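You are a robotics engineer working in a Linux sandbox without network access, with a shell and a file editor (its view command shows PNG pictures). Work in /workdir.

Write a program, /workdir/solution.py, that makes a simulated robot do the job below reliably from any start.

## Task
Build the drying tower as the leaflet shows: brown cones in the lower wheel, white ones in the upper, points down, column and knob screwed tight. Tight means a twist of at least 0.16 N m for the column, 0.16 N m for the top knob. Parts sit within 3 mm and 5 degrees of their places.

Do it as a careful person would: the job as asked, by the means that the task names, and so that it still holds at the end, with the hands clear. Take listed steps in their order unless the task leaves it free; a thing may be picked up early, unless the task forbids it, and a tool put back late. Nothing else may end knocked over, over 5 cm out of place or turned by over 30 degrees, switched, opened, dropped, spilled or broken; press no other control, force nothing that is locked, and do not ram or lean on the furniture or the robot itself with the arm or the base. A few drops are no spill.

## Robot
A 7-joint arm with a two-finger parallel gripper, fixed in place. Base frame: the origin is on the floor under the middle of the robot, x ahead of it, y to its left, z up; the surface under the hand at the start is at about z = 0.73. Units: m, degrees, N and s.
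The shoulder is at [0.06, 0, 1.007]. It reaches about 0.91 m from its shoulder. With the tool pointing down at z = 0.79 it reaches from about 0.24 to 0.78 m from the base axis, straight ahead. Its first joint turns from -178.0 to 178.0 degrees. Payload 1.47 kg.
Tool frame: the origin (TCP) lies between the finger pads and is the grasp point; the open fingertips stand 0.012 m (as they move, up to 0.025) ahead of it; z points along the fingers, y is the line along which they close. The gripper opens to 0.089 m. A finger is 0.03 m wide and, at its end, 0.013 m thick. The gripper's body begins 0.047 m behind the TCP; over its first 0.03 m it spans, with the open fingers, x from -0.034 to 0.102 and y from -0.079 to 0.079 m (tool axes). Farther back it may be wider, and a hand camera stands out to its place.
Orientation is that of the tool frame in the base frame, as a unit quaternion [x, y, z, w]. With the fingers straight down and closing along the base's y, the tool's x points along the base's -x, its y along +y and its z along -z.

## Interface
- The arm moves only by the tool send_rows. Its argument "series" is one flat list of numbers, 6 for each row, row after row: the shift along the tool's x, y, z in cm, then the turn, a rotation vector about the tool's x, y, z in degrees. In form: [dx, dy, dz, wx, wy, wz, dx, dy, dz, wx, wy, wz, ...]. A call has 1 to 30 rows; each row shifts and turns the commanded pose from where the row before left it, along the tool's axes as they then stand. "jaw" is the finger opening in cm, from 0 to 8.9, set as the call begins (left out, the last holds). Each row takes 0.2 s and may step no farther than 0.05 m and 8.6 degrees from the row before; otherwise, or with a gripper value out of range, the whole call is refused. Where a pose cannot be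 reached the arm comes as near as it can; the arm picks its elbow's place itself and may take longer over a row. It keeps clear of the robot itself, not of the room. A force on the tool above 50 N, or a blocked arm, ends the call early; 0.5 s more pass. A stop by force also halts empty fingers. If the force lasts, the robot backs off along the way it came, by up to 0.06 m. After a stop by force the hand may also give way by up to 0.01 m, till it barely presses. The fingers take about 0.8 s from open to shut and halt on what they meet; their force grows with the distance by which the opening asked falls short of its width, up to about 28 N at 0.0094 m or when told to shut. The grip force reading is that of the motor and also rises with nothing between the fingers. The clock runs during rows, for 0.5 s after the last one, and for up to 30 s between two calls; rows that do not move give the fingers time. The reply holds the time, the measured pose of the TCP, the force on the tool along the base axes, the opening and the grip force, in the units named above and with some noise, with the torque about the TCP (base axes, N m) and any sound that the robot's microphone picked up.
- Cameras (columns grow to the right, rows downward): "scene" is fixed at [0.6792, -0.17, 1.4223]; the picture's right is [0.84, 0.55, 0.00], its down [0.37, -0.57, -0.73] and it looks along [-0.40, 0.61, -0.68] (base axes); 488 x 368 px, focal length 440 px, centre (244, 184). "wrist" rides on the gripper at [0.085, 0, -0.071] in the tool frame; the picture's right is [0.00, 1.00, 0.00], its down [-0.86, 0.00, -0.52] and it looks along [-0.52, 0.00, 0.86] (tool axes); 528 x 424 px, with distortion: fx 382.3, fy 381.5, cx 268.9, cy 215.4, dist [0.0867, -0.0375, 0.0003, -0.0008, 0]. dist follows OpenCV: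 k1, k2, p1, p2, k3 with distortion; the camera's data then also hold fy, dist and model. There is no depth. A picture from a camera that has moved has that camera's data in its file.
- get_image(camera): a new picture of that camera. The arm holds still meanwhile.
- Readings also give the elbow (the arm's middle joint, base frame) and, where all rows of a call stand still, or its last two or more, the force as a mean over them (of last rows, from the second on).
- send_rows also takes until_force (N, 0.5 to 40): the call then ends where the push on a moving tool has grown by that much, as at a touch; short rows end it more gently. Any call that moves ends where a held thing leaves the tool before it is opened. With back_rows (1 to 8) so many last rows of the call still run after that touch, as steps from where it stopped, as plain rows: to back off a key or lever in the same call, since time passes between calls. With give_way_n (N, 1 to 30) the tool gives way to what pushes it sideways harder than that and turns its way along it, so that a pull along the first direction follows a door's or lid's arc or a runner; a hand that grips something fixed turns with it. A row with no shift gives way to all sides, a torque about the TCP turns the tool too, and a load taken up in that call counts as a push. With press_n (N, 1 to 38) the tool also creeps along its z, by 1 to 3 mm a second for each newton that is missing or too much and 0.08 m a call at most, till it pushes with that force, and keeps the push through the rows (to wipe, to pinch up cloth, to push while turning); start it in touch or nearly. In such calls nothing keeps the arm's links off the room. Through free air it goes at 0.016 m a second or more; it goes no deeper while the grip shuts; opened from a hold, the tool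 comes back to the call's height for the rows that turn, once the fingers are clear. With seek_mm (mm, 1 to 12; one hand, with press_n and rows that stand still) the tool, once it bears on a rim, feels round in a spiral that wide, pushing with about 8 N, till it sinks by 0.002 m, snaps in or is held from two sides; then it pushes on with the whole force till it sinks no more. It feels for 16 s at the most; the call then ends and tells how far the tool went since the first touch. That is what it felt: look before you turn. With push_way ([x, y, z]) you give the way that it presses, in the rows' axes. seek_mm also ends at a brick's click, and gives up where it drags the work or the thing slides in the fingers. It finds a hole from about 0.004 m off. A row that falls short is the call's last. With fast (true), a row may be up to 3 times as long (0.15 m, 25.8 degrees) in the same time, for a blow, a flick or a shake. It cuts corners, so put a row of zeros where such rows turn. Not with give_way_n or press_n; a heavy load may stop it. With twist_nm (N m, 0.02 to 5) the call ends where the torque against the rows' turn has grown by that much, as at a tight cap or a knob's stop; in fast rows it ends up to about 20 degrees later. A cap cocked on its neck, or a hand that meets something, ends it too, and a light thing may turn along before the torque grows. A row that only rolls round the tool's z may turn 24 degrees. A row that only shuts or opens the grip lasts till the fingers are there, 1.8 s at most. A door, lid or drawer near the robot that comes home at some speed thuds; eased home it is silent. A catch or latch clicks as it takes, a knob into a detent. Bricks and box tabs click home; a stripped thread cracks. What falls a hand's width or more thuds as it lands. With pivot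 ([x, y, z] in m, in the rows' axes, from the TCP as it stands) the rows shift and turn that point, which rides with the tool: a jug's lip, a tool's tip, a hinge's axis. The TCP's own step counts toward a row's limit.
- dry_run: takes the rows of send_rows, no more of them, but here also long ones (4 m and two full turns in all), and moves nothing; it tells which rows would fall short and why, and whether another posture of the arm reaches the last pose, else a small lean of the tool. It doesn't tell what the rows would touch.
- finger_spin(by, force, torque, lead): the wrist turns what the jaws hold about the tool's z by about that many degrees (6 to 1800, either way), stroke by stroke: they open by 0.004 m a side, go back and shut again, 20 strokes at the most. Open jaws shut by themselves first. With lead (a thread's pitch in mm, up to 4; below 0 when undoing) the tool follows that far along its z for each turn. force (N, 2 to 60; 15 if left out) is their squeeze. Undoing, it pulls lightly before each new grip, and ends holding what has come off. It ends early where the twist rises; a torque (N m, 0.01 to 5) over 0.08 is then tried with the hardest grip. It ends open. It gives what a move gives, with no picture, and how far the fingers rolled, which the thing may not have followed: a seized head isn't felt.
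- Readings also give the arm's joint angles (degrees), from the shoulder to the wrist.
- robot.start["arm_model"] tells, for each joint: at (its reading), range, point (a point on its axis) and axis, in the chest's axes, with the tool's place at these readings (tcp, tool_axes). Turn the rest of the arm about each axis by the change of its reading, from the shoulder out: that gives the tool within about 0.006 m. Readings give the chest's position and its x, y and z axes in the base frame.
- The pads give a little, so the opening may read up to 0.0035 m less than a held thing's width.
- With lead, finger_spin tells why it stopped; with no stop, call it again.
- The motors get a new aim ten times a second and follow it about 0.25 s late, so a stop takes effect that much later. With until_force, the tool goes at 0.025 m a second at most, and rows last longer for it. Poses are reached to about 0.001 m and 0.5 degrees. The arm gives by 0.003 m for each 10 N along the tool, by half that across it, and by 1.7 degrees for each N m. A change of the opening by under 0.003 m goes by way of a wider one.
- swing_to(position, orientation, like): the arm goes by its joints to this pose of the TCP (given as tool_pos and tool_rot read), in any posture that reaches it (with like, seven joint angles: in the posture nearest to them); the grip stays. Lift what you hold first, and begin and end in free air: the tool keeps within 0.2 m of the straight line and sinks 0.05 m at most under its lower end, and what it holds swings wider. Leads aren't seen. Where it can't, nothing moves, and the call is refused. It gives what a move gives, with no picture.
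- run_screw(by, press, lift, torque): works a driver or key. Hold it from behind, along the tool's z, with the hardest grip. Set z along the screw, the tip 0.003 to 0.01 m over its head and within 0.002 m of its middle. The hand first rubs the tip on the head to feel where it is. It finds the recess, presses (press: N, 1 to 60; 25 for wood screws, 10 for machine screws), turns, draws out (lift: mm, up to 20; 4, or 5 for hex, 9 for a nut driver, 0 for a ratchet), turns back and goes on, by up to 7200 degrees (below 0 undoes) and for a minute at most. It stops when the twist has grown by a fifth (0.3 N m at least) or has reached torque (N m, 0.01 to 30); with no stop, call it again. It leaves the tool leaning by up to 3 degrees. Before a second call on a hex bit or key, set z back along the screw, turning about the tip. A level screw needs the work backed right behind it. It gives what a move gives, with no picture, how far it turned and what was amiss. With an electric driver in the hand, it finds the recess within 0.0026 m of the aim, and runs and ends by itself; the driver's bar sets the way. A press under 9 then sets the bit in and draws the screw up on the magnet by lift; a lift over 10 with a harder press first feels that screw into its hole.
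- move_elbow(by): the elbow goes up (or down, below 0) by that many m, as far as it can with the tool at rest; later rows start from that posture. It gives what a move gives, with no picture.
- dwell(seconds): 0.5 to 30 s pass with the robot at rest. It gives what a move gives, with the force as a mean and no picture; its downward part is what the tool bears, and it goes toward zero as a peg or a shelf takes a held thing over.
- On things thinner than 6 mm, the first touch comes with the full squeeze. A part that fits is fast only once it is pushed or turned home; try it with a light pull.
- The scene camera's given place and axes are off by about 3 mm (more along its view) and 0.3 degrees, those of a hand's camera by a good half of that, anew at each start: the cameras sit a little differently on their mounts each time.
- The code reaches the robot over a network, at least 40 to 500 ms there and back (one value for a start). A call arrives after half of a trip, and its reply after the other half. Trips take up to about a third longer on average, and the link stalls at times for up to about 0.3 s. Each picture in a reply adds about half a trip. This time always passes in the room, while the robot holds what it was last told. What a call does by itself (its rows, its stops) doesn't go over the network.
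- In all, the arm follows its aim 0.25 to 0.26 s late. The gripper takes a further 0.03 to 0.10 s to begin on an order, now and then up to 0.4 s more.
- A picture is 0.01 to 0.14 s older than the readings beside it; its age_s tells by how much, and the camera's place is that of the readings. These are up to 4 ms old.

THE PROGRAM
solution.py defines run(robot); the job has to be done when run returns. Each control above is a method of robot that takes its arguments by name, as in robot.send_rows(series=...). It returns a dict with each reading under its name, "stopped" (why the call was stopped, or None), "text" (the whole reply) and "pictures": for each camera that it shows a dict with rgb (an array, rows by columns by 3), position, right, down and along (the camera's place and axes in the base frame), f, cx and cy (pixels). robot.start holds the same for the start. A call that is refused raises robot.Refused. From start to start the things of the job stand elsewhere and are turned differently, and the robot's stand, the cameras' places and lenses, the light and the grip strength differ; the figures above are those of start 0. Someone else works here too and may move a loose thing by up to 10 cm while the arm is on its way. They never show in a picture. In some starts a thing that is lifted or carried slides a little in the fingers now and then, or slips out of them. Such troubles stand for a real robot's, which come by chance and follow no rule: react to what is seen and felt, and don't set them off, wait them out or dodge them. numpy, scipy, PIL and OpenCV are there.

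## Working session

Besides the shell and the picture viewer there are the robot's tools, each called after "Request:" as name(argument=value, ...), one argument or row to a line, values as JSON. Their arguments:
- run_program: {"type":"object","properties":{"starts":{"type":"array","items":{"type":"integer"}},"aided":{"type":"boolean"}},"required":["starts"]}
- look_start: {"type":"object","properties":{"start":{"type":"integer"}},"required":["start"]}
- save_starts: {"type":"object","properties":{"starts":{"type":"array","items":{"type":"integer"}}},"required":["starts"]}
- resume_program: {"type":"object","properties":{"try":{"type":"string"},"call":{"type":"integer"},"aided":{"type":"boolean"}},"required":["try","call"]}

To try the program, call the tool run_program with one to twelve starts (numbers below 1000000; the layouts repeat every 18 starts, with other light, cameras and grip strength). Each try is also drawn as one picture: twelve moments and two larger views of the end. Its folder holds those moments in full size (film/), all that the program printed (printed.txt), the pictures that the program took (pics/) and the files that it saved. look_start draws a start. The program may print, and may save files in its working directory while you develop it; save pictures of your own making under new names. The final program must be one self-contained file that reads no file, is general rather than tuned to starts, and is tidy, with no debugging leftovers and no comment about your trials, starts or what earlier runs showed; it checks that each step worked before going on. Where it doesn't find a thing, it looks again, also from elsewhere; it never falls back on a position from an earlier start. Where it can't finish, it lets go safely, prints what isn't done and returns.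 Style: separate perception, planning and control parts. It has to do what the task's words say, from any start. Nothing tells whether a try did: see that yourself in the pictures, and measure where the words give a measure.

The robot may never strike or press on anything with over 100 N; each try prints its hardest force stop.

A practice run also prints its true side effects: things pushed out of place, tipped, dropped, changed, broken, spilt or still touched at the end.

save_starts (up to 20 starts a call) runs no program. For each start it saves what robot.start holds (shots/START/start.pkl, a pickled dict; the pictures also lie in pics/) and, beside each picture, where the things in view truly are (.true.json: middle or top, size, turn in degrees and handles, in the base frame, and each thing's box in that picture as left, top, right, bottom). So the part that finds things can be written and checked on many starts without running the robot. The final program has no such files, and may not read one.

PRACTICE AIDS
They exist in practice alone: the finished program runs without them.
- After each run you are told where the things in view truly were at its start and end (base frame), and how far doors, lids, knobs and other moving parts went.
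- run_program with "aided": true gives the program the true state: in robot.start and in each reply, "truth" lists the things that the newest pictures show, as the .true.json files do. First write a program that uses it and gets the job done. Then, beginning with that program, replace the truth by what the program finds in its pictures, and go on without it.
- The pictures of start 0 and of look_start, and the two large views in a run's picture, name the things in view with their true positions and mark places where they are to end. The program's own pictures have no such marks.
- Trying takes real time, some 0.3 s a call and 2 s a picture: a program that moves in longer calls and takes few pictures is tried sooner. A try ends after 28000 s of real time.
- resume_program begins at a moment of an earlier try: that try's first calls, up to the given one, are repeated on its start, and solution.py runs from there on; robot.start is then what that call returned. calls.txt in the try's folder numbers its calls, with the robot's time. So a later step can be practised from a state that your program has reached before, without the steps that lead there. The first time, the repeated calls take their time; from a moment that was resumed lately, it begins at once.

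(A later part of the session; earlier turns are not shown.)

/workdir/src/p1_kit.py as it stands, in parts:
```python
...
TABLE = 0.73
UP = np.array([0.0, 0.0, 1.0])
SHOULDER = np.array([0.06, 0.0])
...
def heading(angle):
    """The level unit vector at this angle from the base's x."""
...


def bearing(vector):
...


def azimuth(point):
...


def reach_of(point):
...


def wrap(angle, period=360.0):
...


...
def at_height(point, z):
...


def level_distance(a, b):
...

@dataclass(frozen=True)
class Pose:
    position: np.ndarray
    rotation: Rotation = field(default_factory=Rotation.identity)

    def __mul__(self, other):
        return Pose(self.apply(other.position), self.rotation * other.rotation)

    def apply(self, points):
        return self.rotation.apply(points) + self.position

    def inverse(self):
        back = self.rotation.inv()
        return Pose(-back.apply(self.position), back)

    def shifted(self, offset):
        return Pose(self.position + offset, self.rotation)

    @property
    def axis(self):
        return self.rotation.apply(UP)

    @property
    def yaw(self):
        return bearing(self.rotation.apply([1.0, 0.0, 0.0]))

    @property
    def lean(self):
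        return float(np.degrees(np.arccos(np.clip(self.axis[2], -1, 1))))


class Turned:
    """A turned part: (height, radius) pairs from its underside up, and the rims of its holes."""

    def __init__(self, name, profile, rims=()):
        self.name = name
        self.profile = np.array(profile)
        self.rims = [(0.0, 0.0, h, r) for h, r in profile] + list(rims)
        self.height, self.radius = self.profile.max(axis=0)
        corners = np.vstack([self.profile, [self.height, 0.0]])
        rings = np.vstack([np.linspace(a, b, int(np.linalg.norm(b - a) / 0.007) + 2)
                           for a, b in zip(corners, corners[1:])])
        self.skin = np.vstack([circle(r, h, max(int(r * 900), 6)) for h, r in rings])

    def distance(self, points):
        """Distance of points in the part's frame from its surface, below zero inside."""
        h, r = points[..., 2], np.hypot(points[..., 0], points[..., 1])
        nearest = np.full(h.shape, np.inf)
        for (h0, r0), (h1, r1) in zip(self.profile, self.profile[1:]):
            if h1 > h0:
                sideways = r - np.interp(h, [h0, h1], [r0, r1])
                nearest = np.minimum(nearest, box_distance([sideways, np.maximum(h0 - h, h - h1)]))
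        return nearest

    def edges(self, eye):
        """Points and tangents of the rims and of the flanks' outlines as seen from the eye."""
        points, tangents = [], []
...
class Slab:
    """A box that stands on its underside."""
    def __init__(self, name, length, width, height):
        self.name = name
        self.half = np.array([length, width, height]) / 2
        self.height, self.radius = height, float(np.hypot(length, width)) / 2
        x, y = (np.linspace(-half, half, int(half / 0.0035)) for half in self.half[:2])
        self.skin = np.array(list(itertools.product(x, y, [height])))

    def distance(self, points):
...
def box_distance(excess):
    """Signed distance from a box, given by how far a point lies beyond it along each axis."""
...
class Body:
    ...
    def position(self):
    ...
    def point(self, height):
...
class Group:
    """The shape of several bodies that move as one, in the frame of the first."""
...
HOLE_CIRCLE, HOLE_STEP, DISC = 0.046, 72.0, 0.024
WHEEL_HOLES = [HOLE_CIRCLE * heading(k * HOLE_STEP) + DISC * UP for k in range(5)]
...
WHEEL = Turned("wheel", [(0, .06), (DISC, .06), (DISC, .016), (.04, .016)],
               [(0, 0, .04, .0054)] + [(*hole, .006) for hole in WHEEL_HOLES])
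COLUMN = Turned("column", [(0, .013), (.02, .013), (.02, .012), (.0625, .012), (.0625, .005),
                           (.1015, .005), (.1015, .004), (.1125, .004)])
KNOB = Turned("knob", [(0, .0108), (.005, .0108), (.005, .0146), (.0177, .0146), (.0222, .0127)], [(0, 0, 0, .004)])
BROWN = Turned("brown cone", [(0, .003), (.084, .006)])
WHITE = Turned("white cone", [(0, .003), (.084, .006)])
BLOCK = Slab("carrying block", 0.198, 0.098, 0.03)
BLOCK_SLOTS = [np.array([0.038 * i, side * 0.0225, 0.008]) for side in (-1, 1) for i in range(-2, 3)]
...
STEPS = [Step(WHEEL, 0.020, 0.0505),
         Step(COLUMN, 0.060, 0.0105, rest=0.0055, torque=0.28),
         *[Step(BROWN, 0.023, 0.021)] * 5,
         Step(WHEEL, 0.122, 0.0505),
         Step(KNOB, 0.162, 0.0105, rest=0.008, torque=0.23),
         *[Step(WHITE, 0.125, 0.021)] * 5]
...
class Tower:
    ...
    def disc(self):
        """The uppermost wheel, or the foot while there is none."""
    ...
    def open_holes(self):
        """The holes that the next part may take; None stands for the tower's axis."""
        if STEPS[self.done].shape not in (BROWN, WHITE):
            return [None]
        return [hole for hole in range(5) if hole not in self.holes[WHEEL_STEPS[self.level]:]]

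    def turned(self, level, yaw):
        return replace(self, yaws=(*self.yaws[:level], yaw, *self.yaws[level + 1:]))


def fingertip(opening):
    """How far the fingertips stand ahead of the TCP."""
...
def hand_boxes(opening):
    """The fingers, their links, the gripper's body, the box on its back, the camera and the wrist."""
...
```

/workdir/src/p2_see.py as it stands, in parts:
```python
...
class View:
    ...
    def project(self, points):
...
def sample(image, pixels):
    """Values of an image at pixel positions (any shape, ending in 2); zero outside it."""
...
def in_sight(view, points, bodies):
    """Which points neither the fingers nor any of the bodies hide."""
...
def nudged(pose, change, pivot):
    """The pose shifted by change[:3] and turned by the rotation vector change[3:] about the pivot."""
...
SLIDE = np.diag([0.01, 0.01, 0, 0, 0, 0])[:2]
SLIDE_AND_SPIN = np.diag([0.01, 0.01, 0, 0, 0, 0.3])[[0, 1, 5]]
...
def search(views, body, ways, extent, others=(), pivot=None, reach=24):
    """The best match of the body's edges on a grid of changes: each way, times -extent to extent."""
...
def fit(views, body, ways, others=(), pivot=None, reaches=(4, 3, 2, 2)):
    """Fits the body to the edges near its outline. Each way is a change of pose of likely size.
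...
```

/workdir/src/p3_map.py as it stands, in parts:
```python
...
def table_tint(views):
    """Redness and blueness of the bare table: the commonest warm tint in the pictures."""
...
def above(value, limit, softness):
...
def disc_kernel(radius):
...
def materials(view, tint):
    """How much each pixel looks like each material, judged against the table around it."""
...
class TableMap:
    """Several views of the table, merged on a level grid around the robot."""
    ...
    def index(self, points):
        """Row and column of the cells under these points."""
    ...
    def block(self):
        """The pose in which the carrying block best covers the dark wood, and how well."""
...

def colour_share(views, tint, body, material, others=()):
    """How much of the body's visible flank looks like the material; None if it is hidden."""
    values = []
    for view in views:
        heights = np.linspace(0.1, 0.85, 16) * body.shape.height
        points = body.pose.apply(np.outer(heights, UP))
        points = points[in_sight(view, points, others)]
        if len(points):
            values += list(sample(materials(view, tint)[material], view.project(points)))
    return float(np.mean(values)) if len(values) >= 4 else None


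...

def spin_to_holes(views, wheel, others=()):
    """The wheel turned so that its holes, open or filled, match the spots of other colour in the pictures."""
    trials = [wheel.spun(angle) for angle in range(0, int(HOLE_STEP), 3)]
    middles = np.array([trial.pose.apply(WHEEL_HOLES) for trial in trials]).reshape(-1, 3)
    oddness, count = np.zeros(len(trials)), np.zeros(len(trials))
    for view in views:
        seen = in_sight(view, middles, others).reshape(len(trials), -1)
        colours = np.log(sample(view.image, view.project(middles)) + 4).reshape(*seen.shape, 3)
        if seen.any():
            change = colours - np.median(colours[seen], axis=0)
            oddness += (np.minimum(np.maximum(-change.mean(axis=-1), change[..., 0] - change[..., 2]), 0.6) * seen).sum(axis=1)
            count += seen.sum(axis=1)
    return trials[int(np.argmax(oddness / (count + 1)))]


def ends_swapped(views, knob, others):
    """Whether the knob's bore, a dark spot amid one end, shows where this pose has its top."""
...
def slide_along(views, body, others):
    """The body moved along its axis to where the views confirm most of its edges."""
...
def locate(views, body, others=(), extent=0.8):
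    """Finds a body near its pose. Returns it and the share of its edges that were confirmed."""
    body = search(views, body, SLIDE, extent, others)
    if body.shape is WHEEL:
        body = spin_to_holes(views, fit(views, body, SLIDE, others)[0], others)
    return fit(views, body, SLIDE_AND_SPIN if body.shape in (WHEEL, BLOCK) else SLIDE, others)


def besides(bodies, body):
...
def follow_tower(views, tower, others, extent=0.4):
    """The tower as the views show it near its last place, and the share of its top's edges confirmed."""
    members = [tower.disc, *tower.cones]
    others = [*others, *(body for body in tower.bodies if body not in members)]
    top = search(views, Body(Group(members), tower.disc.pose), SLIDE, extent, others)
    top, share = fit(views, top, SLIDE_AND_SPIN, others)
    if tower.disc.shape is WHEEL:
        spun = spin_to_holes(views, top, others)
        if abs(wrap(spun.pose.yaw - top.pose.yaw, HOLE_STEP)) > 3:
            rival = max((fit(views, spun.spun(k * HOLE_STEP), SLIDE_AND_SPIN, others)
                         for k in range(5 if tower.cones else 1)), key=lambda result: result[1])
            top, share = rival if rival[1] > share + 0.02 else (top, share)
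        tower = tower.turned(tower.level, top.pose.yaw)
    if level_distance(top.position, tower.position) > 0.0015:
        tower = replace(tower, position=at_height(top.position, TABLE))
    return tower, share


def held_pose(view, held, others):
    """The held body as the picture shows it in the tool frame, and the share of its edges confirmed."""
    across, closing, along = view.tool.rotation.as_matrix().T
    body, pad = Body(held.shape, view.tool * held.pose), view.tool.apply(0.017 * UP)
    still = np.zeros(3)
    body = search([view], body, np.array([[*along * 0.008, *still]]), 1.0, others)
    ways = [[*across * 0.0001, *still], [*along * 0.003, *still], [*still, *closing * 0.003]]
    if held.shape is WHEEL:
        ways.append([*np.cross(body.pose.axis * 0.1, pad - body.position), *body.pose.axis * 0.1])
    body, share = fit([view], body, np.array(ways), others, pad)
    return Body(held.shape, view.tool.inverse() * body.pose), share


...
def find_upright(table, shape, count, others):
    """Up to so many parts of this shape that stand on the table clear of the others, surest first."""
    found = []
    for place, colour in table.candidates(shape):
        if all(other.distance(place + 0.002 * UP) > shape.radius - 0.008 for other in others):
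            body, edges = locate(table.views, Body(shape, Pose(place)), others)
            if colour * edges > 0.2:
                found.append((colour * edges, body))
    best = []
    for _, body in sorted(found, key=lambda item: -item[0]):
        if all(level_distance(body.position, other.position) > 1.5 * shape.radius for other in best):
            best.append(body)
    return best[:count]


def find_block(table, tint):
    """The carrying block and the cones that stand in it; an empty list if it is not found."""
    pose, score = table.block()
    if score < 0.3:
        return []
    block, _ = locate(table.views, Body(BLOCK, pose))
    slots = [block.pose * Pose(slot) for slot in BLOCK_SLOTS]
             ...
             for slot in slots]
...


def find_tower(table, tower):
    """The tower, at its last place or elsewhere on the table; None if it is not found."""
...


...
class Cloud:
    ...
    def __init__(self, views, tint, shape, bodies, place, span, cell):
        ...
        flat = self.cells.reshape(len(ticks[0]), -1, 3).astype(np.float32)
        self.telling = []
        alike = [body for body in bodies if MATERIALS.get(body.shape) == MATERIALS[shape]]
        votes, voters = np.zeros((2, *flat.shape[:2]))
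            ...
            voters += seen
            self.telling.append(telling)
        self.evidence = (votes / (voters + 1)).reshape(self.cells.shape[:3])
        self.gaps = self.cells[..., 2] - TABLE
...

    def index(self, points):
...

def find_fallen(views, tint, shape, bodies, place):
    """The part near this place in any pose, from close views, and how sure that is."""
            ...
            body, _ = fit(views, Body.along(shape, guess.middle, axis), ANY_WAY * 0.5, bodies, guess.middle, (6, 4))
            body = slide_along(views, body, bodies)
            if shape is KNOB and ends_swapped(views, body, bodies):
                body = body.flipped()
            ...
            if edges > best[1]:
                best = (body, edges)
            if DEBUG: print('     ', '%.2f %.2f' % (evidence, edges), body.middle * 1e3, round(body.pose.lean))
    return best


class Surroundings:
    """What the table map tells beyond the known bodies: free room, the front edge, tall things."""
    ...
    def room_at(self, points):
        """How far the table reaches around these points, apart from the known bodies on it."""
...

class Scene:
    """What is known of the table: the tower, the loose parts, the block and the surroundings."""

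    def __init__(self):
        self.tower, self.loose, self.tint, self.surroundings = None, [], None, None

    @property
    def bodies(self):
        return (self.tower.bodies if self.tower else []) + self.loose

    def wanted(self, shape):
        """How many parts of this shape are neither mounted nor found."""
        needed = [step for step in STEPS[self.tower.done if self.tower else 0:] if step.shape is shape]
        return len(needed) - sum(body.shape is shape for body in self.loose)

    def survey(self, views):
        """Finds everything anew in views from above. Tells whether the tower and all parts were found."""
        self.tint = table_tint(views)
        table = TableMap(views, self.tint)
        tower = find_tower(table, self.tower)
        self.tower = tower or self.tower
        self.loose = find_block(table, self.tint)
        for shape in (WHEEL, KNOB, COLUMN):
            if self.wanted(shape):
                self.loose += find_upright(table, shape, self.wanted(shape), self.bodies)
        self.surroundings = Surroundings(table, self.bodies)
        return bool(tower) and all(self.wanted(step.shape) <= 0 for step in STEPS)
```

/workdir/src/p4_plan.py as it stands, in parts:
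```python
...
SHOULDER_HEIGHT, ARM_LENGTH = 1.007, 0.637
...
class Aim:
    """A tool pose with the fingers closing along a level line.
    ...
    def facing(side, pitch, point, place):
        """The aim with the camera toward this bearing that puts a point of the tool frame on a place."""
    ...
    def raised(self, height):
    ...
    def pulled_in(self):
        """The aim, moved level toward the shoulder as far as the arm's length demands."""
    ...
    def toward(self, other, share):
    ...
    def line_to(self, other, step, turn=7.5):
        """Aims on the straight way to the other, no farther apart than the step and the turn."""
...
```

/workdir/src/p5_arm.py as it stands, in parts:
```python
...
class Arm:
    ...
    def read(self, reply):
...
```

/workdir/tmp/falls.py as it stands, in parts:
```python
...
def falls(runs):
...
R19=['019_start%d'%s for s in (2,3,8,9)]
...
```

```bash
cd /workdir; python - <<'E'
s=open('src/p4_plan.py').read()
a=s.index('@dataclass(frozen=True)\nclass Handle'); 
s=s[:a]+'''@dataclass(frozen=True)
class Handle:
    """How a part is held, and from how far it is looked at before."""

    heights: tuple      # places on its axis where it may be gripped, the best first
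    depth: float        # how far the fingertips reach past that place when it stands
    wide: float         # opening on the way in and out
    squeeze: float      # by how much the opening that is asked for falls short of its width
    standoff: float


CONE_HANDLE = Handle((0.073, 0.06, 0.047, 0.032, 0.018), 0.008, 0.023, 0.0035, 0.09)
HANDLES = {WHEEL: Handle((0.034,), 0.007, 0.05, 0.032, 0.12),
           COLUMN: Handle((0.055, 0.04, 0.025), 0.008, 0.045, 0.024, 0.12),
           KNOB: Handle((0.013,), 0.006, 0.048, 0.029, 0.12),
           BROWN: CONE_HANDLE,
           WHITE: CONE_HANDLE}


@dataclass(frozen=True)
class Seat:
    """A place for a part. The part meets it this much higher and slides down from there."""

    pose: Pose
    entry: float = 0.0
    keyed: bool = False     # whether a wheel's holes have to point as the pose says


@dataclass(frozen=True)
class Grasp:
    """Where the fingers take a part, how wide it is there, and the shift that frees it."""

    aim: Aim
    width: float
    way_out: np.ndarray


def sides(pose, step=15):
    """Bearings of the camera's side that keep the pose's axis between the fingers, with its lean that way."""
    if not 4 < pose.lean < 176:
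        return [(azimuth(pose.position) + roll, 180.0 * (pose.lean > 90)) for roll in range(-150, 151, step)]
    return [(bearing(pose.axis), pose.lean), (bearing(pose.axis) + 180, -pose.lean)]


def holds(body):
    """The ways to take a body: the cost of the pitch and of the place on the body, the aim and the width."""
    handle = HANDLES[body.shape]
    upright = body.pose.lean < 4
    for rank, height in enumerate(handle.heights[:1] if upright else handle.heights):
        width = 2 * float(np.interp(height + 0.004, *body.shape.profile.T))
        depth = handle.depth if abs(body.pose.axis[2]) > 0.8 else width / 2 - 0.0018
        for side, lean in sides(body.pose):
            in_line = [] if upright or abs(lean) > 40 else [-lean]
            for pitch in [*in_line, *range(-40, 81, 10)]:
                sine, cosine = np.sin(np.radians(pitch)), np.cos(np.radians(pitch))
                inset = min((depth - 0.0015 * abs(sine)) / cosine, 0.012)
                aside = min(max(depth - inset * cosine, 0.0) / max(abs(sine), 0.01), 0.0135)
                pad = [(aside - 0.015) * sine, 0.0, fingertip(width) - inset]
                if body.shape is not WHEEL or abs(pitch + lean) < 35:
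                    yield abs(pitch) / 15 + rank / 2, Aim.facing(side, pitch, pad, body.point(height)), width


def placing(held, pose, side, lean=0.0):
    """The aim, with the camera toward this side, that brings a held body to a pose's place and lean."""
    slant = np.degrees(np.arctan2(held.pose.axis[0], -held.pose.axis[2]))
    return Aim.facing(side, wrap(slant - lean), held.position, pose.position)


def placings(held, seat):
    """The ways to bring a held body to a seat."""
    if not seat.keyed:
        return [placing(held, seat.pose, side, lean) for side, lean in sides(seat.pose, 10)]
    first = seat.pose.yaw - (placing(held, seat.pose, 0.0).pose * held.pose).yaw
    return [placing(held, seat.pose, first + k * HOLE_STEP) for k in range(5)]


@functools.lru_cache(maxsize=32)
def hand_skin(opening):
    """Points on the faces of the hand's boxes."""
    points = []
    for box in hand_boxes(opening):
        grid = np.stack(np.meshgrid(*(np.linspace(a, b, int(abs(b - a) / 0.012) + 2) for a, b in box)), axis=-1)
        points.append(grid[np.isclose(grid[..., None], box).any(axis=(-1, -2))])
    return np.vstack(points)


class Planner:
    """Chooses grasps, placings and ways that keep the hand clear of what is on the table."""

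    MARGIN = 0.015

    def __init__(self, bodies, surroundings):
        self.bodies, self.surroundings, self.table = bodies, surroundings, surroundings.table
        self.solid = np.vstack([np.empty((0, 3)), *(body.pose.apply(body.shape.skin) for body in bodies)])
        self.skyline = self.relief(self.solid, 0.004)

    def without(self, *bodies):
        return Planner([body for body in self.bodies if body not in bodies], self.surroundings)

    def relief(self, points, margin):
        """A map of the highest point within the margin around each cell of the table."""
        heights = np.full(self.table.cells.shape[:2], TABLE, np.float32)
        np.maximum.at(heights, self.table.index(points), points[:, 2])
        return cv2.dilate(heights, disc_kernel(margin / self.table.CELL + 0.5))

    def sunk(self, relief, aim, opening, held=None):
        """By how much the hand, the forearm or the held body lies under a relief; below zero if over it."""
        points = [hand_skin(round(opening, 3)), *([held.pose.apply(held.shape.skin)] if held else [])]
        forearm = at_height(SHOULDER, SHOULDER_HEIGHT - 0.055) + np.outer(np.linspace(0.5, 1, 25), aim.wrist)
        points = np.vstack([aim.pose.apply(np.vstack(points)), forearm])
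        return float((relief[self.table.index(points)] - points[:, 2]).max())

    @staticmethod
    def gaps(points, aim, opening):
        """Distance of the points from each piece of the hand and from the forearm."""
        pose, boxes = aim.pose, np.array(hand_boxes(opening))
        points = points[(points[:, 2] > pose.position[2] - 0.09)
                        & (np.abs(points[:, :2] - pose.position[:2]).max(axis=1) < 0.35)]
        points = np.vstack([points, pose.position - UP])
        local = (points - pose.position) @ pose.rotation.as_matrix()
        beyond = np.maximum(boxes.min(axis=2)[..., None] - local.T, local.T - boxes.max(axis=2)[..., None])
        wrist, points = aim.wrist, points - at_height(SHOULDER, SHOULDER_HEIGHT)
        along = np.clip(points @ wrist / (wrist @ wrist), 0, 1)
        return np.append(box_distance(beyond.swapaxes(0, 1)).min(axis=1),
                         np.linalg.norm(points - np.outer(along, wrist), axis=1).min() - 0.055)

    def crowding(self, aim, opening):
        """A cost that grows as the hand nears things; infinite where it would touch a known one."""
        over_table = aim.pose.apply(hand_skin(round(opening, 3)))[:, 2].min() - TABLE
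        gaps = np.append(self.gaps(self.solid, aim, opening), over_table) if over_table > 0.0007 else np.zeros(1)
        if gaps.min() < 0.0007:
            return np.inf
        doubtful = self.gaps(self.surroundings.tall, aim, opening).min()
        return np.exp(-gaps / 0.005).sum() + 2 * np.exp(-max(doubtful, -0.03) / self.MARGIN)

    def passage(self, aim, shift, opening, held=None):
        """The crowding on the straight way from the aim; infinite unless there is open sky at its end."""
        if self.sunk(self.skyline, aim.shifted(shift), opening, held) > 0 or not aim.shifted(shift / 3).reachable:
            return np.inf
        count = int(np.linalg.norm(shift) / 0.02) + 1
        return max(self.crowding(aim.shifted(shift * (k + 1) / count), opening) for k in range(count))

    def way_out(self, aim, width, held):
        """The cheapest shift that frees a gripped body, with its cost: upward, or else out from under something."""
        for height in (0.03, 0.06):
            cost = self.passage(aim, height * UP, width, held)
            if cost < np.inf:
                return cost / 2, height * UP
        best, body = (np.inf, None), Body(held.shape, aim.pose * held.pose)
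        for shift in (0.06 * heading(aim.side + turn) + 0.01 * UP for turn in range(0, 360, 45)):
            if all(body.distance(self.solid - shift * share).min() > -0.002 for share in np.linspace(0.15, 1, 7)):
                best = min(best, (1 + self.passage(aim, shift, width, held), shift), key=lambda option: option[0])
        return best

    @staticmethod
    def twist(aim, roll):
        """The cost of a wrist that is rolled far, or far from where it was."""
        return abs(aim.roll) * (0.002 + abs(aim.pitch) / 4000) + abs(aim.roll - roll) * 0.001

    def best_placing(self, held, seats, roll):
        """The cheapest placing of a held body on any of the seats: cost, aim and seat."""
        wide, best = HANDLES[held.shape].wide, (np.inf, None, None)
        options = [(self.twist(aim, roll) + abs(aim.pitch) / 30, aim, seat)
                   for seat in seats for aim in placings(held, seat) if -62 < aim.pitch < 75]
        for cost, aim, seat in sorted(options, key=lambda option: option[0]):
            rise = (seat.entry + self.MARGIN) * UP
            if cost < best[0] and aim.reachable and aim.shifted(rise).reachable:
                cost += self.crowding(aim, wide)
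                if cost < best[0]:
                    cost += max(self.passage(aim, shift, wide) for shift in (rise, -0.045 * aim.pose.axis)) / 2
                if cost < best[0]:
                    best = (cost, aim, seat)
        return best

    def grasps(self, body, roll, wanted):
        """The wanted grasps of a body that the hand can get into and out of, with their costs, roughly cheapest first."""
        handle, rest = HANDLES[body.shape], self.without(body)
        options = [(cost + self.twist(aim, roll), aim, width) for cost, aim, width in holds(body)]
        for cost, aim, width in sorted(options, key=lambda option: option[0]):
            held = Body(body.shape, aim.pose.inverse() * body.pose)
            if aim.reachable and wanted(cost, held):
                cost += self.crowding(aim, handle.wide)
                if wanted(cost, held):
                    cost += self.passage(aim, -handle.standoff * aim.pose.axis, handle.wide) / 2
                if wanted(cost, held):
                    extra, shift = rest.way_out(aim, width, held)
                    if wanted(cost + extra, held):
                        yield cost + extra, Grasp(aim, width, shift), held

    def best_grasp(self, body, seats, roll, straight=False):
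        """The cheapest grasp from which the body can go to one of the seats, or None.

        A straight grasp has the body's axis along the tool's, as screwing needs it.
        """
        rest, best, onward = self.without(body), (np.inf, None), {}

        def kind(held):
            return tuple(np.round(np.append(held.position * 300, held.pose.axis * 10)))

        def wanted(cost, held):
            return cost + onward.get(kind(held), 0.0) < best[0] and not (straight and held.pose.lean < 177)

        for cost, grasp, held in self.grasps(body, roll, wanted):
            if kind(held) not in onward:
                onward[kind(held)] = rest.best_placing(held, seats, grasp.aim.roll)[0]
            if wanted(cost, held):
                best = (cost + onward[kind(held)], grasp)
        return best[1]

    def route(self, start, goal, opening, held=None):
        """A clear way as three legs: up, across and down. A part is carried low, and over bare table."""
        relief = np.maximum(self.relief(self.solid, self.MARGIN), self.relief(self.surroundings.tall, 0.01))
        relief += self.MARGIN if held else 2 * self.MARGIN
        vias = [[]]
        if level_distance(start.position, goal.position) > 0.05:
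            vias += [[start.position + length * heading(angle)]
                     for length in (0.07, 0.14) for angle in range(0, 360, 30)]
        ways = [self.contour(start, goal, via, relief, opening, held)
                for via in vias if all(reach_of(place) > 0.28 for place in via)]
        clutter = cv2.blur((self.skyline > TABLE) + 3.0 * (self.surroundings.room == 0), (41, 41))

        def cost(way):
            places = np.array([(aim.pose * held.pose if held else aim).position for aim in (start, *way, goal)])
            exposure = 15 * (places[:, 2] - TABLE) + 8 * clutter[self.table.index(places)] * bool(held)
            return np.linalg.norm(np.diff(places, axis=0), axis=1) @ (1 + (exposure[1:] + exposure[:-1]) / 2)

        way = min(ways, key=cost)
        return [[aim.pulled_in() for aim in start.line_to(start.raised(way[0].position[2] - start.position[2]), 0.035)],
                way[:0:-2][::-1],
                [aim.pulled_in() for aim in goal.raised(way[-1].position[2] - goal.position[2]).line_to(goal, 0.035)]]

    def contour(self, start, goal, vias, relief, opening, held):
        """Aims from over the start to over the goal that stay above the relief, with one rise and one fall."""
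        corners = np.array([at_height(place, 0.0) for place in (start.position, *vias, goal.position)])
        marks = np.append(0, np.cumsum(np.linalg.norm(np.diff(corners, axis=0), axis=1) + 1e-6))
        turn = np.hypot(goal.roll - start.roll, goal.pitch - start.pitch)
        along = np.linspace(0, marks[-1], int(max(marks[-1] / 0.013, turn / 3.5)) + 2)
        level = [replace(start.toward(goal, mark / marks[-1]), position=np.array([np.interp(mark, marks, x) for x in corners.T]))
                 for mark in along]
        heights = np.full(len(level), min(start.position[2], goal.position[2]))
        heights[[0, -1]] = start.position[2], goal.position[2]
        for _ in range(2):
            way = [aim.raised(height).pulled_in() for aim, height in zip(level, heights)]
            heights += np.maximum([self.sunk(relief, aim, opening, held) for aim in way], 0)
            heights = np.minimum(np.maximum.accumulate(heights), np.maximum.accumulate(heights[::-1])[::-1])
            heights = (heights - 1.3 * np.abs(along - along[:, None])).max(axis=1)
        return [aim.raised(height).pulled_in() for aim, height in zip(level, heights)]

    def free_spots(self, radius, near, count=6):
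        """Bare places well within reach that have this much room around them, the nearest first."""
        spots = np.array([at_height(SHOULDER, TABLE) + reach * heading(azimuth(near) + turn)
                          for reach in np.arange(0.34, 0.65, 0.03) for turn in range(-90, 91, 4)])
        room = self.surroundings.room_at(spots)
        for body in self.bodies:
            room = np.minimum(room, body.distance(spots + 0.008 * UP))
        merit = np.minimum(room - radius, 0.06) * 6 - np.linalg.norm(spots - near, axis=1)
        chosen = []
        for k in np.argsort(-merit):
            if room[k] > radius and all(level_distance(spots[k], spot) > 0.05 for spot in chosen):
                chosen.append(spots[k])
        return chosen[:count]
'''
open('src/p4_plan.py','w').write(s)
E
grep -n "hand_boxes" -A12 src/p1_kit.py | head -3; python - <<'E'
import numpy as np
for p in (0,10,30,40,60,70,80):
  for depth in (0.0033,0.007,0.0128):
    sine,cosine=np.sin(np.radians(p)),np.cos(np.radians(p))
    inset=min((depth-0.0015*sine)/cosine,.012); aside=min(max(depth-inset*cosine,0)/max(sine,.01),.0135)
    x=(aside-.015)*sine
    print(p,depth,'inset %.1f x %.1f  corner below axis point %.1f'%(inset*1e3,x*1e3,1e3*(inset*cosine+(x+.015)*sine)),end=' | ')
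  print()
E
```

```text
323:def hand_boxes(opening):
324-    """The fingers, their links, the gripper's body, the box on its back, the camera and the wrist."""
325-    links = opening / 2 + 0.035
0 0.0033 inset 3.3 x -0.0  corner below axis point 3.3 | 0 0.007 inset 7.0 x -0.0  corner below axis point 7.0 | 0 0.0128 inset 12.0 x -0.0  corner below axis point 12.0 | 
10 0.0033 inset 3.1 x -2.3  corner below axis point 5.2 | 10 0.007 inset 6.8 x -2.3  corner below axis point 8.9 | 10 0.0128 inset 12.0 x -1.6  corner below axis point 14.1 | 
30 0.0033 inset 2.9 x -6.7  corner below axis point 6.7 | 30 0.007 inset 7.2 x -6.7  corner below axis point 10.4 | 30 0.0128 inset 12.0 x -5.1  corner below axis point 15.3 | 
40 0.0033 inset 3.0 x -8.7  corner below axis point 6.4 | 40 0.007 inset 7.9 x -8.7  corner below axis point 10.1 | 40 0.0128 inset 12.0 x -6.0  corner below axis point 15.0 | 
60 0.0033 inset 4.0 x -11.7  corner below axis point 4.9 | 60 0.007 inset 11.4 x -11.7  corner below axis point 8.6 | 60 0.0128 inset 12.0 x -6.2  corner below axis point 13.6 | 
70 0.0033 inset 5.5 x -12.7  corner below axis point 4.1 | 70 0.007 inset 12.0 x -11.2  corner below axis point 7.7 | 70 0.0128 inset 12.0 x -5.4  corner below axis point 13.1 | 
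80 0.0033 inset 10.5 x -13.3  corner below axis point 3.5 | 80 0.007 inset 12.0 x -9.9  corner below axis point 7.1 | 80 0.0128 inset 12.0 x -4.1  corner below axis point 12.9 | 
```

```bash
cd /workdir; python - <<'E'
s=open('src/p4_plan.py').read()
a=s.index("            in_line = [] if upright"); b=s.index("def placing(held")
s=s[:a]+'''            in_line = [] if upright or abs(lean) > 40 else [-lean]
            for pitch in [*in_line, *range(-40, 81, 10)]:
                if body.shape is not WHEEL or abs(pitch + lean) < 35:
                    aim = Aim.facing(side, pitch, pad_point(pitch, depth, width), body.point(height))
                    yield abs(pitch) / 15 + rank / 2, aim, width


'''+s[b:]
s=s.replace('''def holds(body):''','''def pad_point(pitch, depth, width):
    """The middle of the level line across the finger pad that lies this far over the pad's lowest corner."""
    sine, cosine = max(abs(np.sin(np.radians(pitch))), 1e-6), np.cos(np.radians(pitch))
    across = (np.clip((depth - 0.02 * cosine) / sine, 0, 0.03) + min(depth / sine, 0.03)) / 2
    return [np.sign(pitch) * (across - 0.015), 0.0, fingertip(width) - (depth - across * sine) / cosine]


def holds(body):''')
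open('src/p4_plan.py','w').write(s)

s=open('src/p1_kit.py').read()
s=s.replace('''        return nearest

    def edges(self, eye):
        """Points and tangents of the rims''','''        return np.maximum(nearest, self.bore - r) if self.bore else nearest

    def edges(self, eye):
        """Points and tangents of the rims''')
s=s.replace('''    """A turned part: (height, radius) pairs from its underside up, and the rims of its holes."""

    def __init__(self, name, profile, rims=()):
        self.name = name
''','''    """A turned part: (height, radius) pairs from its underside up, the rims of its holes, a bore right through."""

    def __init__(self, name, profile, rims=(), bore=0.0):
        self.name, self.bore = name, bore
''')
s=s.replace("[(*hole, .006) for hole in WHEEL_HOLES])","[(*hole, .006) for hole in WHEEL_HOLES], bore=.0054)")
s=s.replace('''        x, y = (np.linspace(-half, half, int(half / 0.0035)) for half in self.half[:2])
        self.skin = np.array(list(itertools.product(x, y, [height])))
''','''        grid = np.array(list(itertools.product(*(np.linspace(-half, half, int(half / 0.003)) for half in self.half))))
        self.skin = grid[np.isclose(np.abs(grid), self.half).any(axis=1)] + height / 2 * UP
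''')
s=s.replace('''    def turned(self, level, yaw):''','''    def without(self, cone):
        """The tower after a cone has left its uppermost wheel."""
        number = self.bodies.index(cone) - 1
        return replace(self, holes=self.holes[:number] + self.holes[number + 1:])

    def turned(self, level, yaw):''')
s=s.replace('''    @property
    def cones(self):
        """The cones in the uppermost wheel."""
        return [body for body in self.bodies[self.bodies.index(self.disc):] if body.shape in (BROWN, WHITE)]
''','''    @property
    def top(self):
        """That disc and all that was mounted after it."""
        return self.bodies[self.bodies.index(self.disc):]

    @property
    def cones(self):
        """The cones in the uppermost wheel."""
        return [body for body in self.top if body.shape in CONES]
''')
s=s.replace('BLOCK = Slab(','CONES = (BROWN, WHITE)\nBLOCK = Slab(').replace("not in (BROWN, WHITE)","not in CONES")
open('src/p1_kit.py','w').write(s)

s=open('src/p3_map.py').read()
s=s.replace("        self.telling = []\n","").replace("            self.telling.append(telling)\n","")
a=s.index("            if DEBUG"); b=s.index("    return best\n",a); s=s[:a]+s[b:]
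s=s.replace("            body = slide_along(views, body, bodies)\n","            if shape.height > 4 * shape.radius:\n                body = slide_along(views, body, bodies)\n")
s=s.replace('''                best = (body, edges)
    return best
''','''                best = (settled(body), edges)
    return best
''')
s=s.replace('''def find_fallen(''','''def settled(body):
    """The body set straight if it nearly stands on an end, and on the table if it nearly touches it."""
    if not 4 < body.pose.lean < 176:
        body = Body(body.shape, Pose(body.position, Rotation.align_vectors(np.sign(body.pose.axis[2]) * UP, body.pose.axis)[0]
                                     * body.pose.rotation)) if False else body
    gap = body.pose.apply(body.shape.skin)[:, 2].min() - TABLE
    return Body(body.shape, body.pose.shifted(-gap * UP)) if gap < 0.0035 else body


def find_fallen(''')
s=s.replace('''        body = Body(body.shape, Pose(body.position, Rotation.align_vectors(np.sign(body.pose.axis[2]) * UP, body.pose.axis)[0]
                                     * body.pose.rotation)) if False else body
''','''        turn = np.cross(body.pose.axis, np.sign(body.pose.axis[2]) * UP)
        body = Body(body.shape, nudged(body.pose, np.append(np.zeros(3), turn), body.middle))
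''')
s=s.replace('''    return fit(views, body, SLIDE_AND_SPIN if body.shape in (WHEEL, BLOCK) else SLIDE, others)
''','''    body, share = fit(views, body, SLIDE_AND_SPIN if body.shape in (WHEEL, BLOCK) else SLIDE, others)
    upside_down = body.shape is KNOB and body.pose.lean < 4 and ends_swapped(views, body, others)
    return body, 0.0 if upside_down else share
''')
a=s.index("    members = [tower.disc"); b=s.index("    if tower.disc.shape is WHEEL:\n        spun")
s=s[:a]+'''    others = [*others, *(body for body in tower.bodies if body not in tower.top)]
    top = Body(Group(tower.top), tower.disc.pose)
    trials = [search(views, top, ways, size, others) for ways, size in ((SLIDE_AND_SPIN[2:], 0.6), (SLIDE, extent))]
    top, share = max((fit(views, trial, SLIDE_AND_SPIN, others) for trial in trials), key=lambda result: result[1])
'''+s[b:]
s=s.replace('''    ways = [[*across * 0.0001, *still], [*along * 0.003, *still], [*still, *closing * 0.003]]
''','''    ways = [[*across * 0.0001, *still], [*along * 0.003, *still], [*still, *closing * 0.003]]
    if held.pose.lean < 165:
        ways += [[*body.pose.axis * 0.002, *still], [*still, *closing * 0.03]]
''')
a=s.index("class Scene:")
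s=s[:a]+'''class Scene:
    """What is known of the table: the tower, the loose parts, the block and the surroundings."""

    def __init__(self):
        self.tower, self.loose, self.tint, self.surroundings = None, [], None, None
        self.doubted = []

    @property
    def bodies(self):
        return (self.tower.bodies if self.tower else []) + self.loose

    @property
    def missing(self):
        """The shapes of the parts that are neither mounted nor found, in the leaflet's order."""
        shapes = [step.shape for step in STEPS[self.tower.done if self.tower else 0:]]
        for body in self.loose:
            if body.shape in shapes:
                shapes.remove(body.shape)
        return shapes

    @property
    def slots(self):
        return [block.pose * Pose(slot) for block in self.loose if block.shape is BLOCK for slot in BLOCK_SLOTS]

    def add(self, body):
        """Takes note of a part that is still missing; a cone that stands in a slot gets that slot's pose."""
        for slot in self.slots if body.shape in CONES and body.pose.lean < 10 else []:
            if level_distance(slot.position, body.position) < 0.005 and body.position[2] < slot.position[2] + 0.012:
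                body = Body(body.shape, slot)
        if body.shape in self.missing and all(other.distance(body.middle) > 0 for other in self.loose):
            self.loose.append(body)

    def survey(self, views, untouched):
        """Updates the scene from views from above.

        Parts that are still where they were are kept. While the kit is untouched, the others stand upright.
        """
        self.tint = table_tint(views)
        table = TableMap(views, self.tint)
        tower = find_tower(table, self.tower)
        self.tower = tower or self.tower
        before, slots = self.loose, self.slots
        self.loose = find_block(table)
        for body in before:
            if body.shape is not BLOCK and all(np.linalg.norm(slot.position - body.position) > 0.004 for slot in slots):
                seen, share = locate(views, body, besides([*self.tower.bodies, *before], body), 0.4)
                if share > 0.4:
                    self.add(seen)
        for cone in find_cones(views, self.tint, self.slots, self.loose):
            if all(level_distance(cone.position, place) > 0.01 for place in self.doubted):
                self.add(cone)
        for shape in (WHEEL, KNOB, COLUMN) if untouched else ():
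            for body in find_upright(table, shape, self.missing.count(shape), self.bodies):
                self.add(body)
        self.surroundings = Surroundings(table, self.bodies)
        return bool(tower)
'''
a=s.index("def find_block("); b=s.index("def find_tower(")
s=s[:a]+'''def find_block(table):
    """A list that holds the carrying block, if it is found."""
    pose, score = table.block()
    return [locate(table.views, Body(BLOCK, pose))[0]] if score > 0.4 else []


def find_cones(views, tint, poses, others):
    """The cones that stand in any of these poses, the surest first."""
    found = []
    for pose in poses:
        around = [*others, *(Body(WHITE, other) for other in poses if other is not pose)]
        share, shape = max(((colour_share(views, tint, Body(shape, pose), around), shape) for shape in CONES),
                           key=lambda option: option[0])
        found.append((share, Body(shape, pose)))
    return [cone for share, cone in sorted(found, key=lambda option: -option[0]) if share > 0.45]


'''+s[b:]
a=s.index("def colour_share("); b=s.index("def spin_to_holes(")
s=s[:a]+'''def colour_share(views, tint, cone, others):
    """How much of the cone's visible flank has its colour."""
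    values = []
    for view in views:
        points = cone.pose.apply(np.outer(np.linspace(0.1, 0.85, 16) * cone.shape.height, UP))
        points = points[in_sight(view, points, others)]
        if len(points):
            values += list(sample(materials(view, tint)["brown" if cone.shape is BROWN else "white"], view.project(points)))
    return float(np.mean(values)) if len(values) >= 4 else 0.0


'''+s[b:]
s=s.replace("    return best[:count]\n","    return best[:count]\n")
open('src/p3_map.py','w').write(s)
E
cat > tmp/t27.py <<'E'
exec(open('/workdir/tmp/falls.py').read())
for key,t,C,S in falls(R19):
    l=C[0]; V=[x.view for x in S]; blk=[b for b in l.loose if b.shape is BLOCK]; slots=[blk[0].pose*Pose(s) for s in BLOCK_SLOTS]
    T=[x for y in S+C for x in y.truth if 'cone' in x['name'] and 'wheel' not in x['name']]
    yes=[];no=[]
    for p in slots:
        around=blk+[Body(WHITE,o) for o in slots if o is not p]
        tr=[x['name'] for x in T if np.linalg.norm(np.array(x['centre'])-p.position-.042*UP)<.005]
        for sh in CONES:
            c=colour_share(V,l.tint,Body(sh,p),around); (yes if sh.name in tr else no).append(c)
    print(key[1],'%.2f %.2f'%(min(yes or [9]),max(no)),end=' | ')
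E
python tmp/t27.py
```

```text
141 0.95 0.35 | 230 0.90 1.00 | 291 0.92 1.00 | 338 0.90 1.00 | 417 0.99 1.00 | 121 0.75 0.67 | 190 0.71 0.76 | 248 0.71 0.73 | 283 0.69 0.71 | 365 1.00 0.73 | 119 0.97 0.24 | 203 0.99 0.25 | 251 1.00 0.28 | 311 1.00 0.29 | 364 1.00 0.82 | 451 1.00 0.81 | 500 1.00 0.83 | 565 9.00 0.82 | 109 1.00 0.43 | 180 1.00 0.44 | 236 1.00 0.44 | 332 1.00 0.52 | 
```

```bash
cd /workdir; cat > tmp/t27.py <<'E'
exec(open('/workdir/tmp/falls.py').read())
for key,t,C,S in falls(R19):
    l=C[0]; V=[x.view for x in S]; blk=[b for b in l.loose if b.shape is BLOCK]; slots=[blk[0].pose*Pose(s) for s in BLOCK_SLOTS]
    T=[x for y in S+C for x in y.truth if 'cone' in x['name'] and 'wheel' not in x['name']]
    yes=[];no=[]
    for k,p in enumerate(slots):
        around=blk+[Body(WHITE,o) for o in slots if o is not p]
        tr=[x['name'] for x in T if np.linalg.norm(np.array(x['centre'])-p.position-.042*UP)<.005]
        for sh in CONES:
            c=colour_share(V,l.tint,Body(sh,p),around); e=fit(V,Body(sh,p),SLIDE*.05,blk,reaches=(2,))[1]
            (yes if sh.name in tr else no).append((round(c,2),round(e,2),sh.name[0]+str(k)))
    print(key[1],min(yes or [9]),min([y[1] for y in yes] or [9]),sorted(no)[-2:],max([y[1] for y in no if y[0]>.4] or [0]))
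E
python tmp/t27.py
```

```text
141 (0.95, 0.86, 'w0') 0.63 [(0.3, 0.42, 'b9'), (0.35, 0.33, 'b8')] 0
230 (0.9, 0.88, 'w0') 0.88 [(0.91, 0.25, 'b8'), (1.0, 0.39, 'b7')] 0.75
291 (0.92, 0.87, 'w0') 0.87 [(0.92, 0.26, 'b8'), (1.0, 0.41, 'b7')] 0.75
338 (0.9, 0.86, 'w0') 0.86 [(0.88, 0.27, 'b8'), (1.0, 0.37, 'b7')] 0.75
417 (0.99, 0.9, 'w0') 0.9 [(0.87, 0.29, 'b8'), (1.0, 0.35, 'b7')] 0.74
121 (0.75, 0.74, 'w3') 0.38 [(0.66, 0.67, 'b8'), (0.67, 0.7, 'b9')] 0.7
190 (0.71, 0.79, 'w3') 0.79 [(0.63, 0.69, 'b8'), (0.76, 0.72, 'b9')] 0.72
248 (0.71, 0.7, 'w3') 0.7 [(0.65, 0.67, 'b8'), (0.73, 0.73, 'b9')] 0.73
283 (0.69, 0.77, 'w3') 0.77 [(0.71, 0.7, 'b8'), (0.71, 0.74, 'b9')] 0.74
365 (1.0, 0.88, 'w0') 0.88 [(0.71, 0.71, 'b8'), (0.73, 0.73, 'b9')] 0.73
119 (0.97, 0.65, 'b7') 0.64 [(0.08, 0.53, 'b5'), (0.24, 0.45, 'w6')] 0
203 (0.99, 0.61, 'b9') 0.61 [(0.24, 0.47, 'w6'), (0.25, 0.5, 'w7')] 0
251 (1.0, 0.83, 'w0') 0.83 [(0.27, 0.6, 'w7'), (0.28, 0.47, 'b9')] 0
311 (1.0, 0.85, 'w0') 0.85 [(0.26, 0.53, 'w7'), (0.29, 0.44, 'b9')] 0
364 (1.0, 0.86, 'w1') 0.86 [(0.28, 0.39, 'b9'), (0.82, 0.32, 'w0')] 0.32
451 (1.0, 0.92, 'w3') 0.92 [(0.29, 0.54, 'w7'), (0.81, 0.32, 'w0')] 0.32
500 (1.0, 0.88, 'w4') 0.88 [(0.27, 0.46, 'b9'), (0.83, 0.35, 'w0')] 0.35
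565 9 9 [(0.28, 0.57, 'w7'), (0.82, 0.34, 'w0')] 0.34
109 (1.0, 0.66, 'b8') 0.66 [(0.31, 0.44, 'b5'), (0.43, 0.44, 'b9')] 0.44
180 (1.0, 0.94, 'w0') 0.94 [(0.32, 0.46, 'b8'), (0.44, 0.49, 'b9')] 0.49
236 (1.0, 0.93, 'w0') 0.93 [(0.35, 0.46, 'b8'), (0.44, 0.44, 'b9')] 0.44
332 (1.0, 0.94, 'w2') 0.94 [(0.48, 0.62, 'b3'), (0.52, 0.67, 'b4')] 0.67
```

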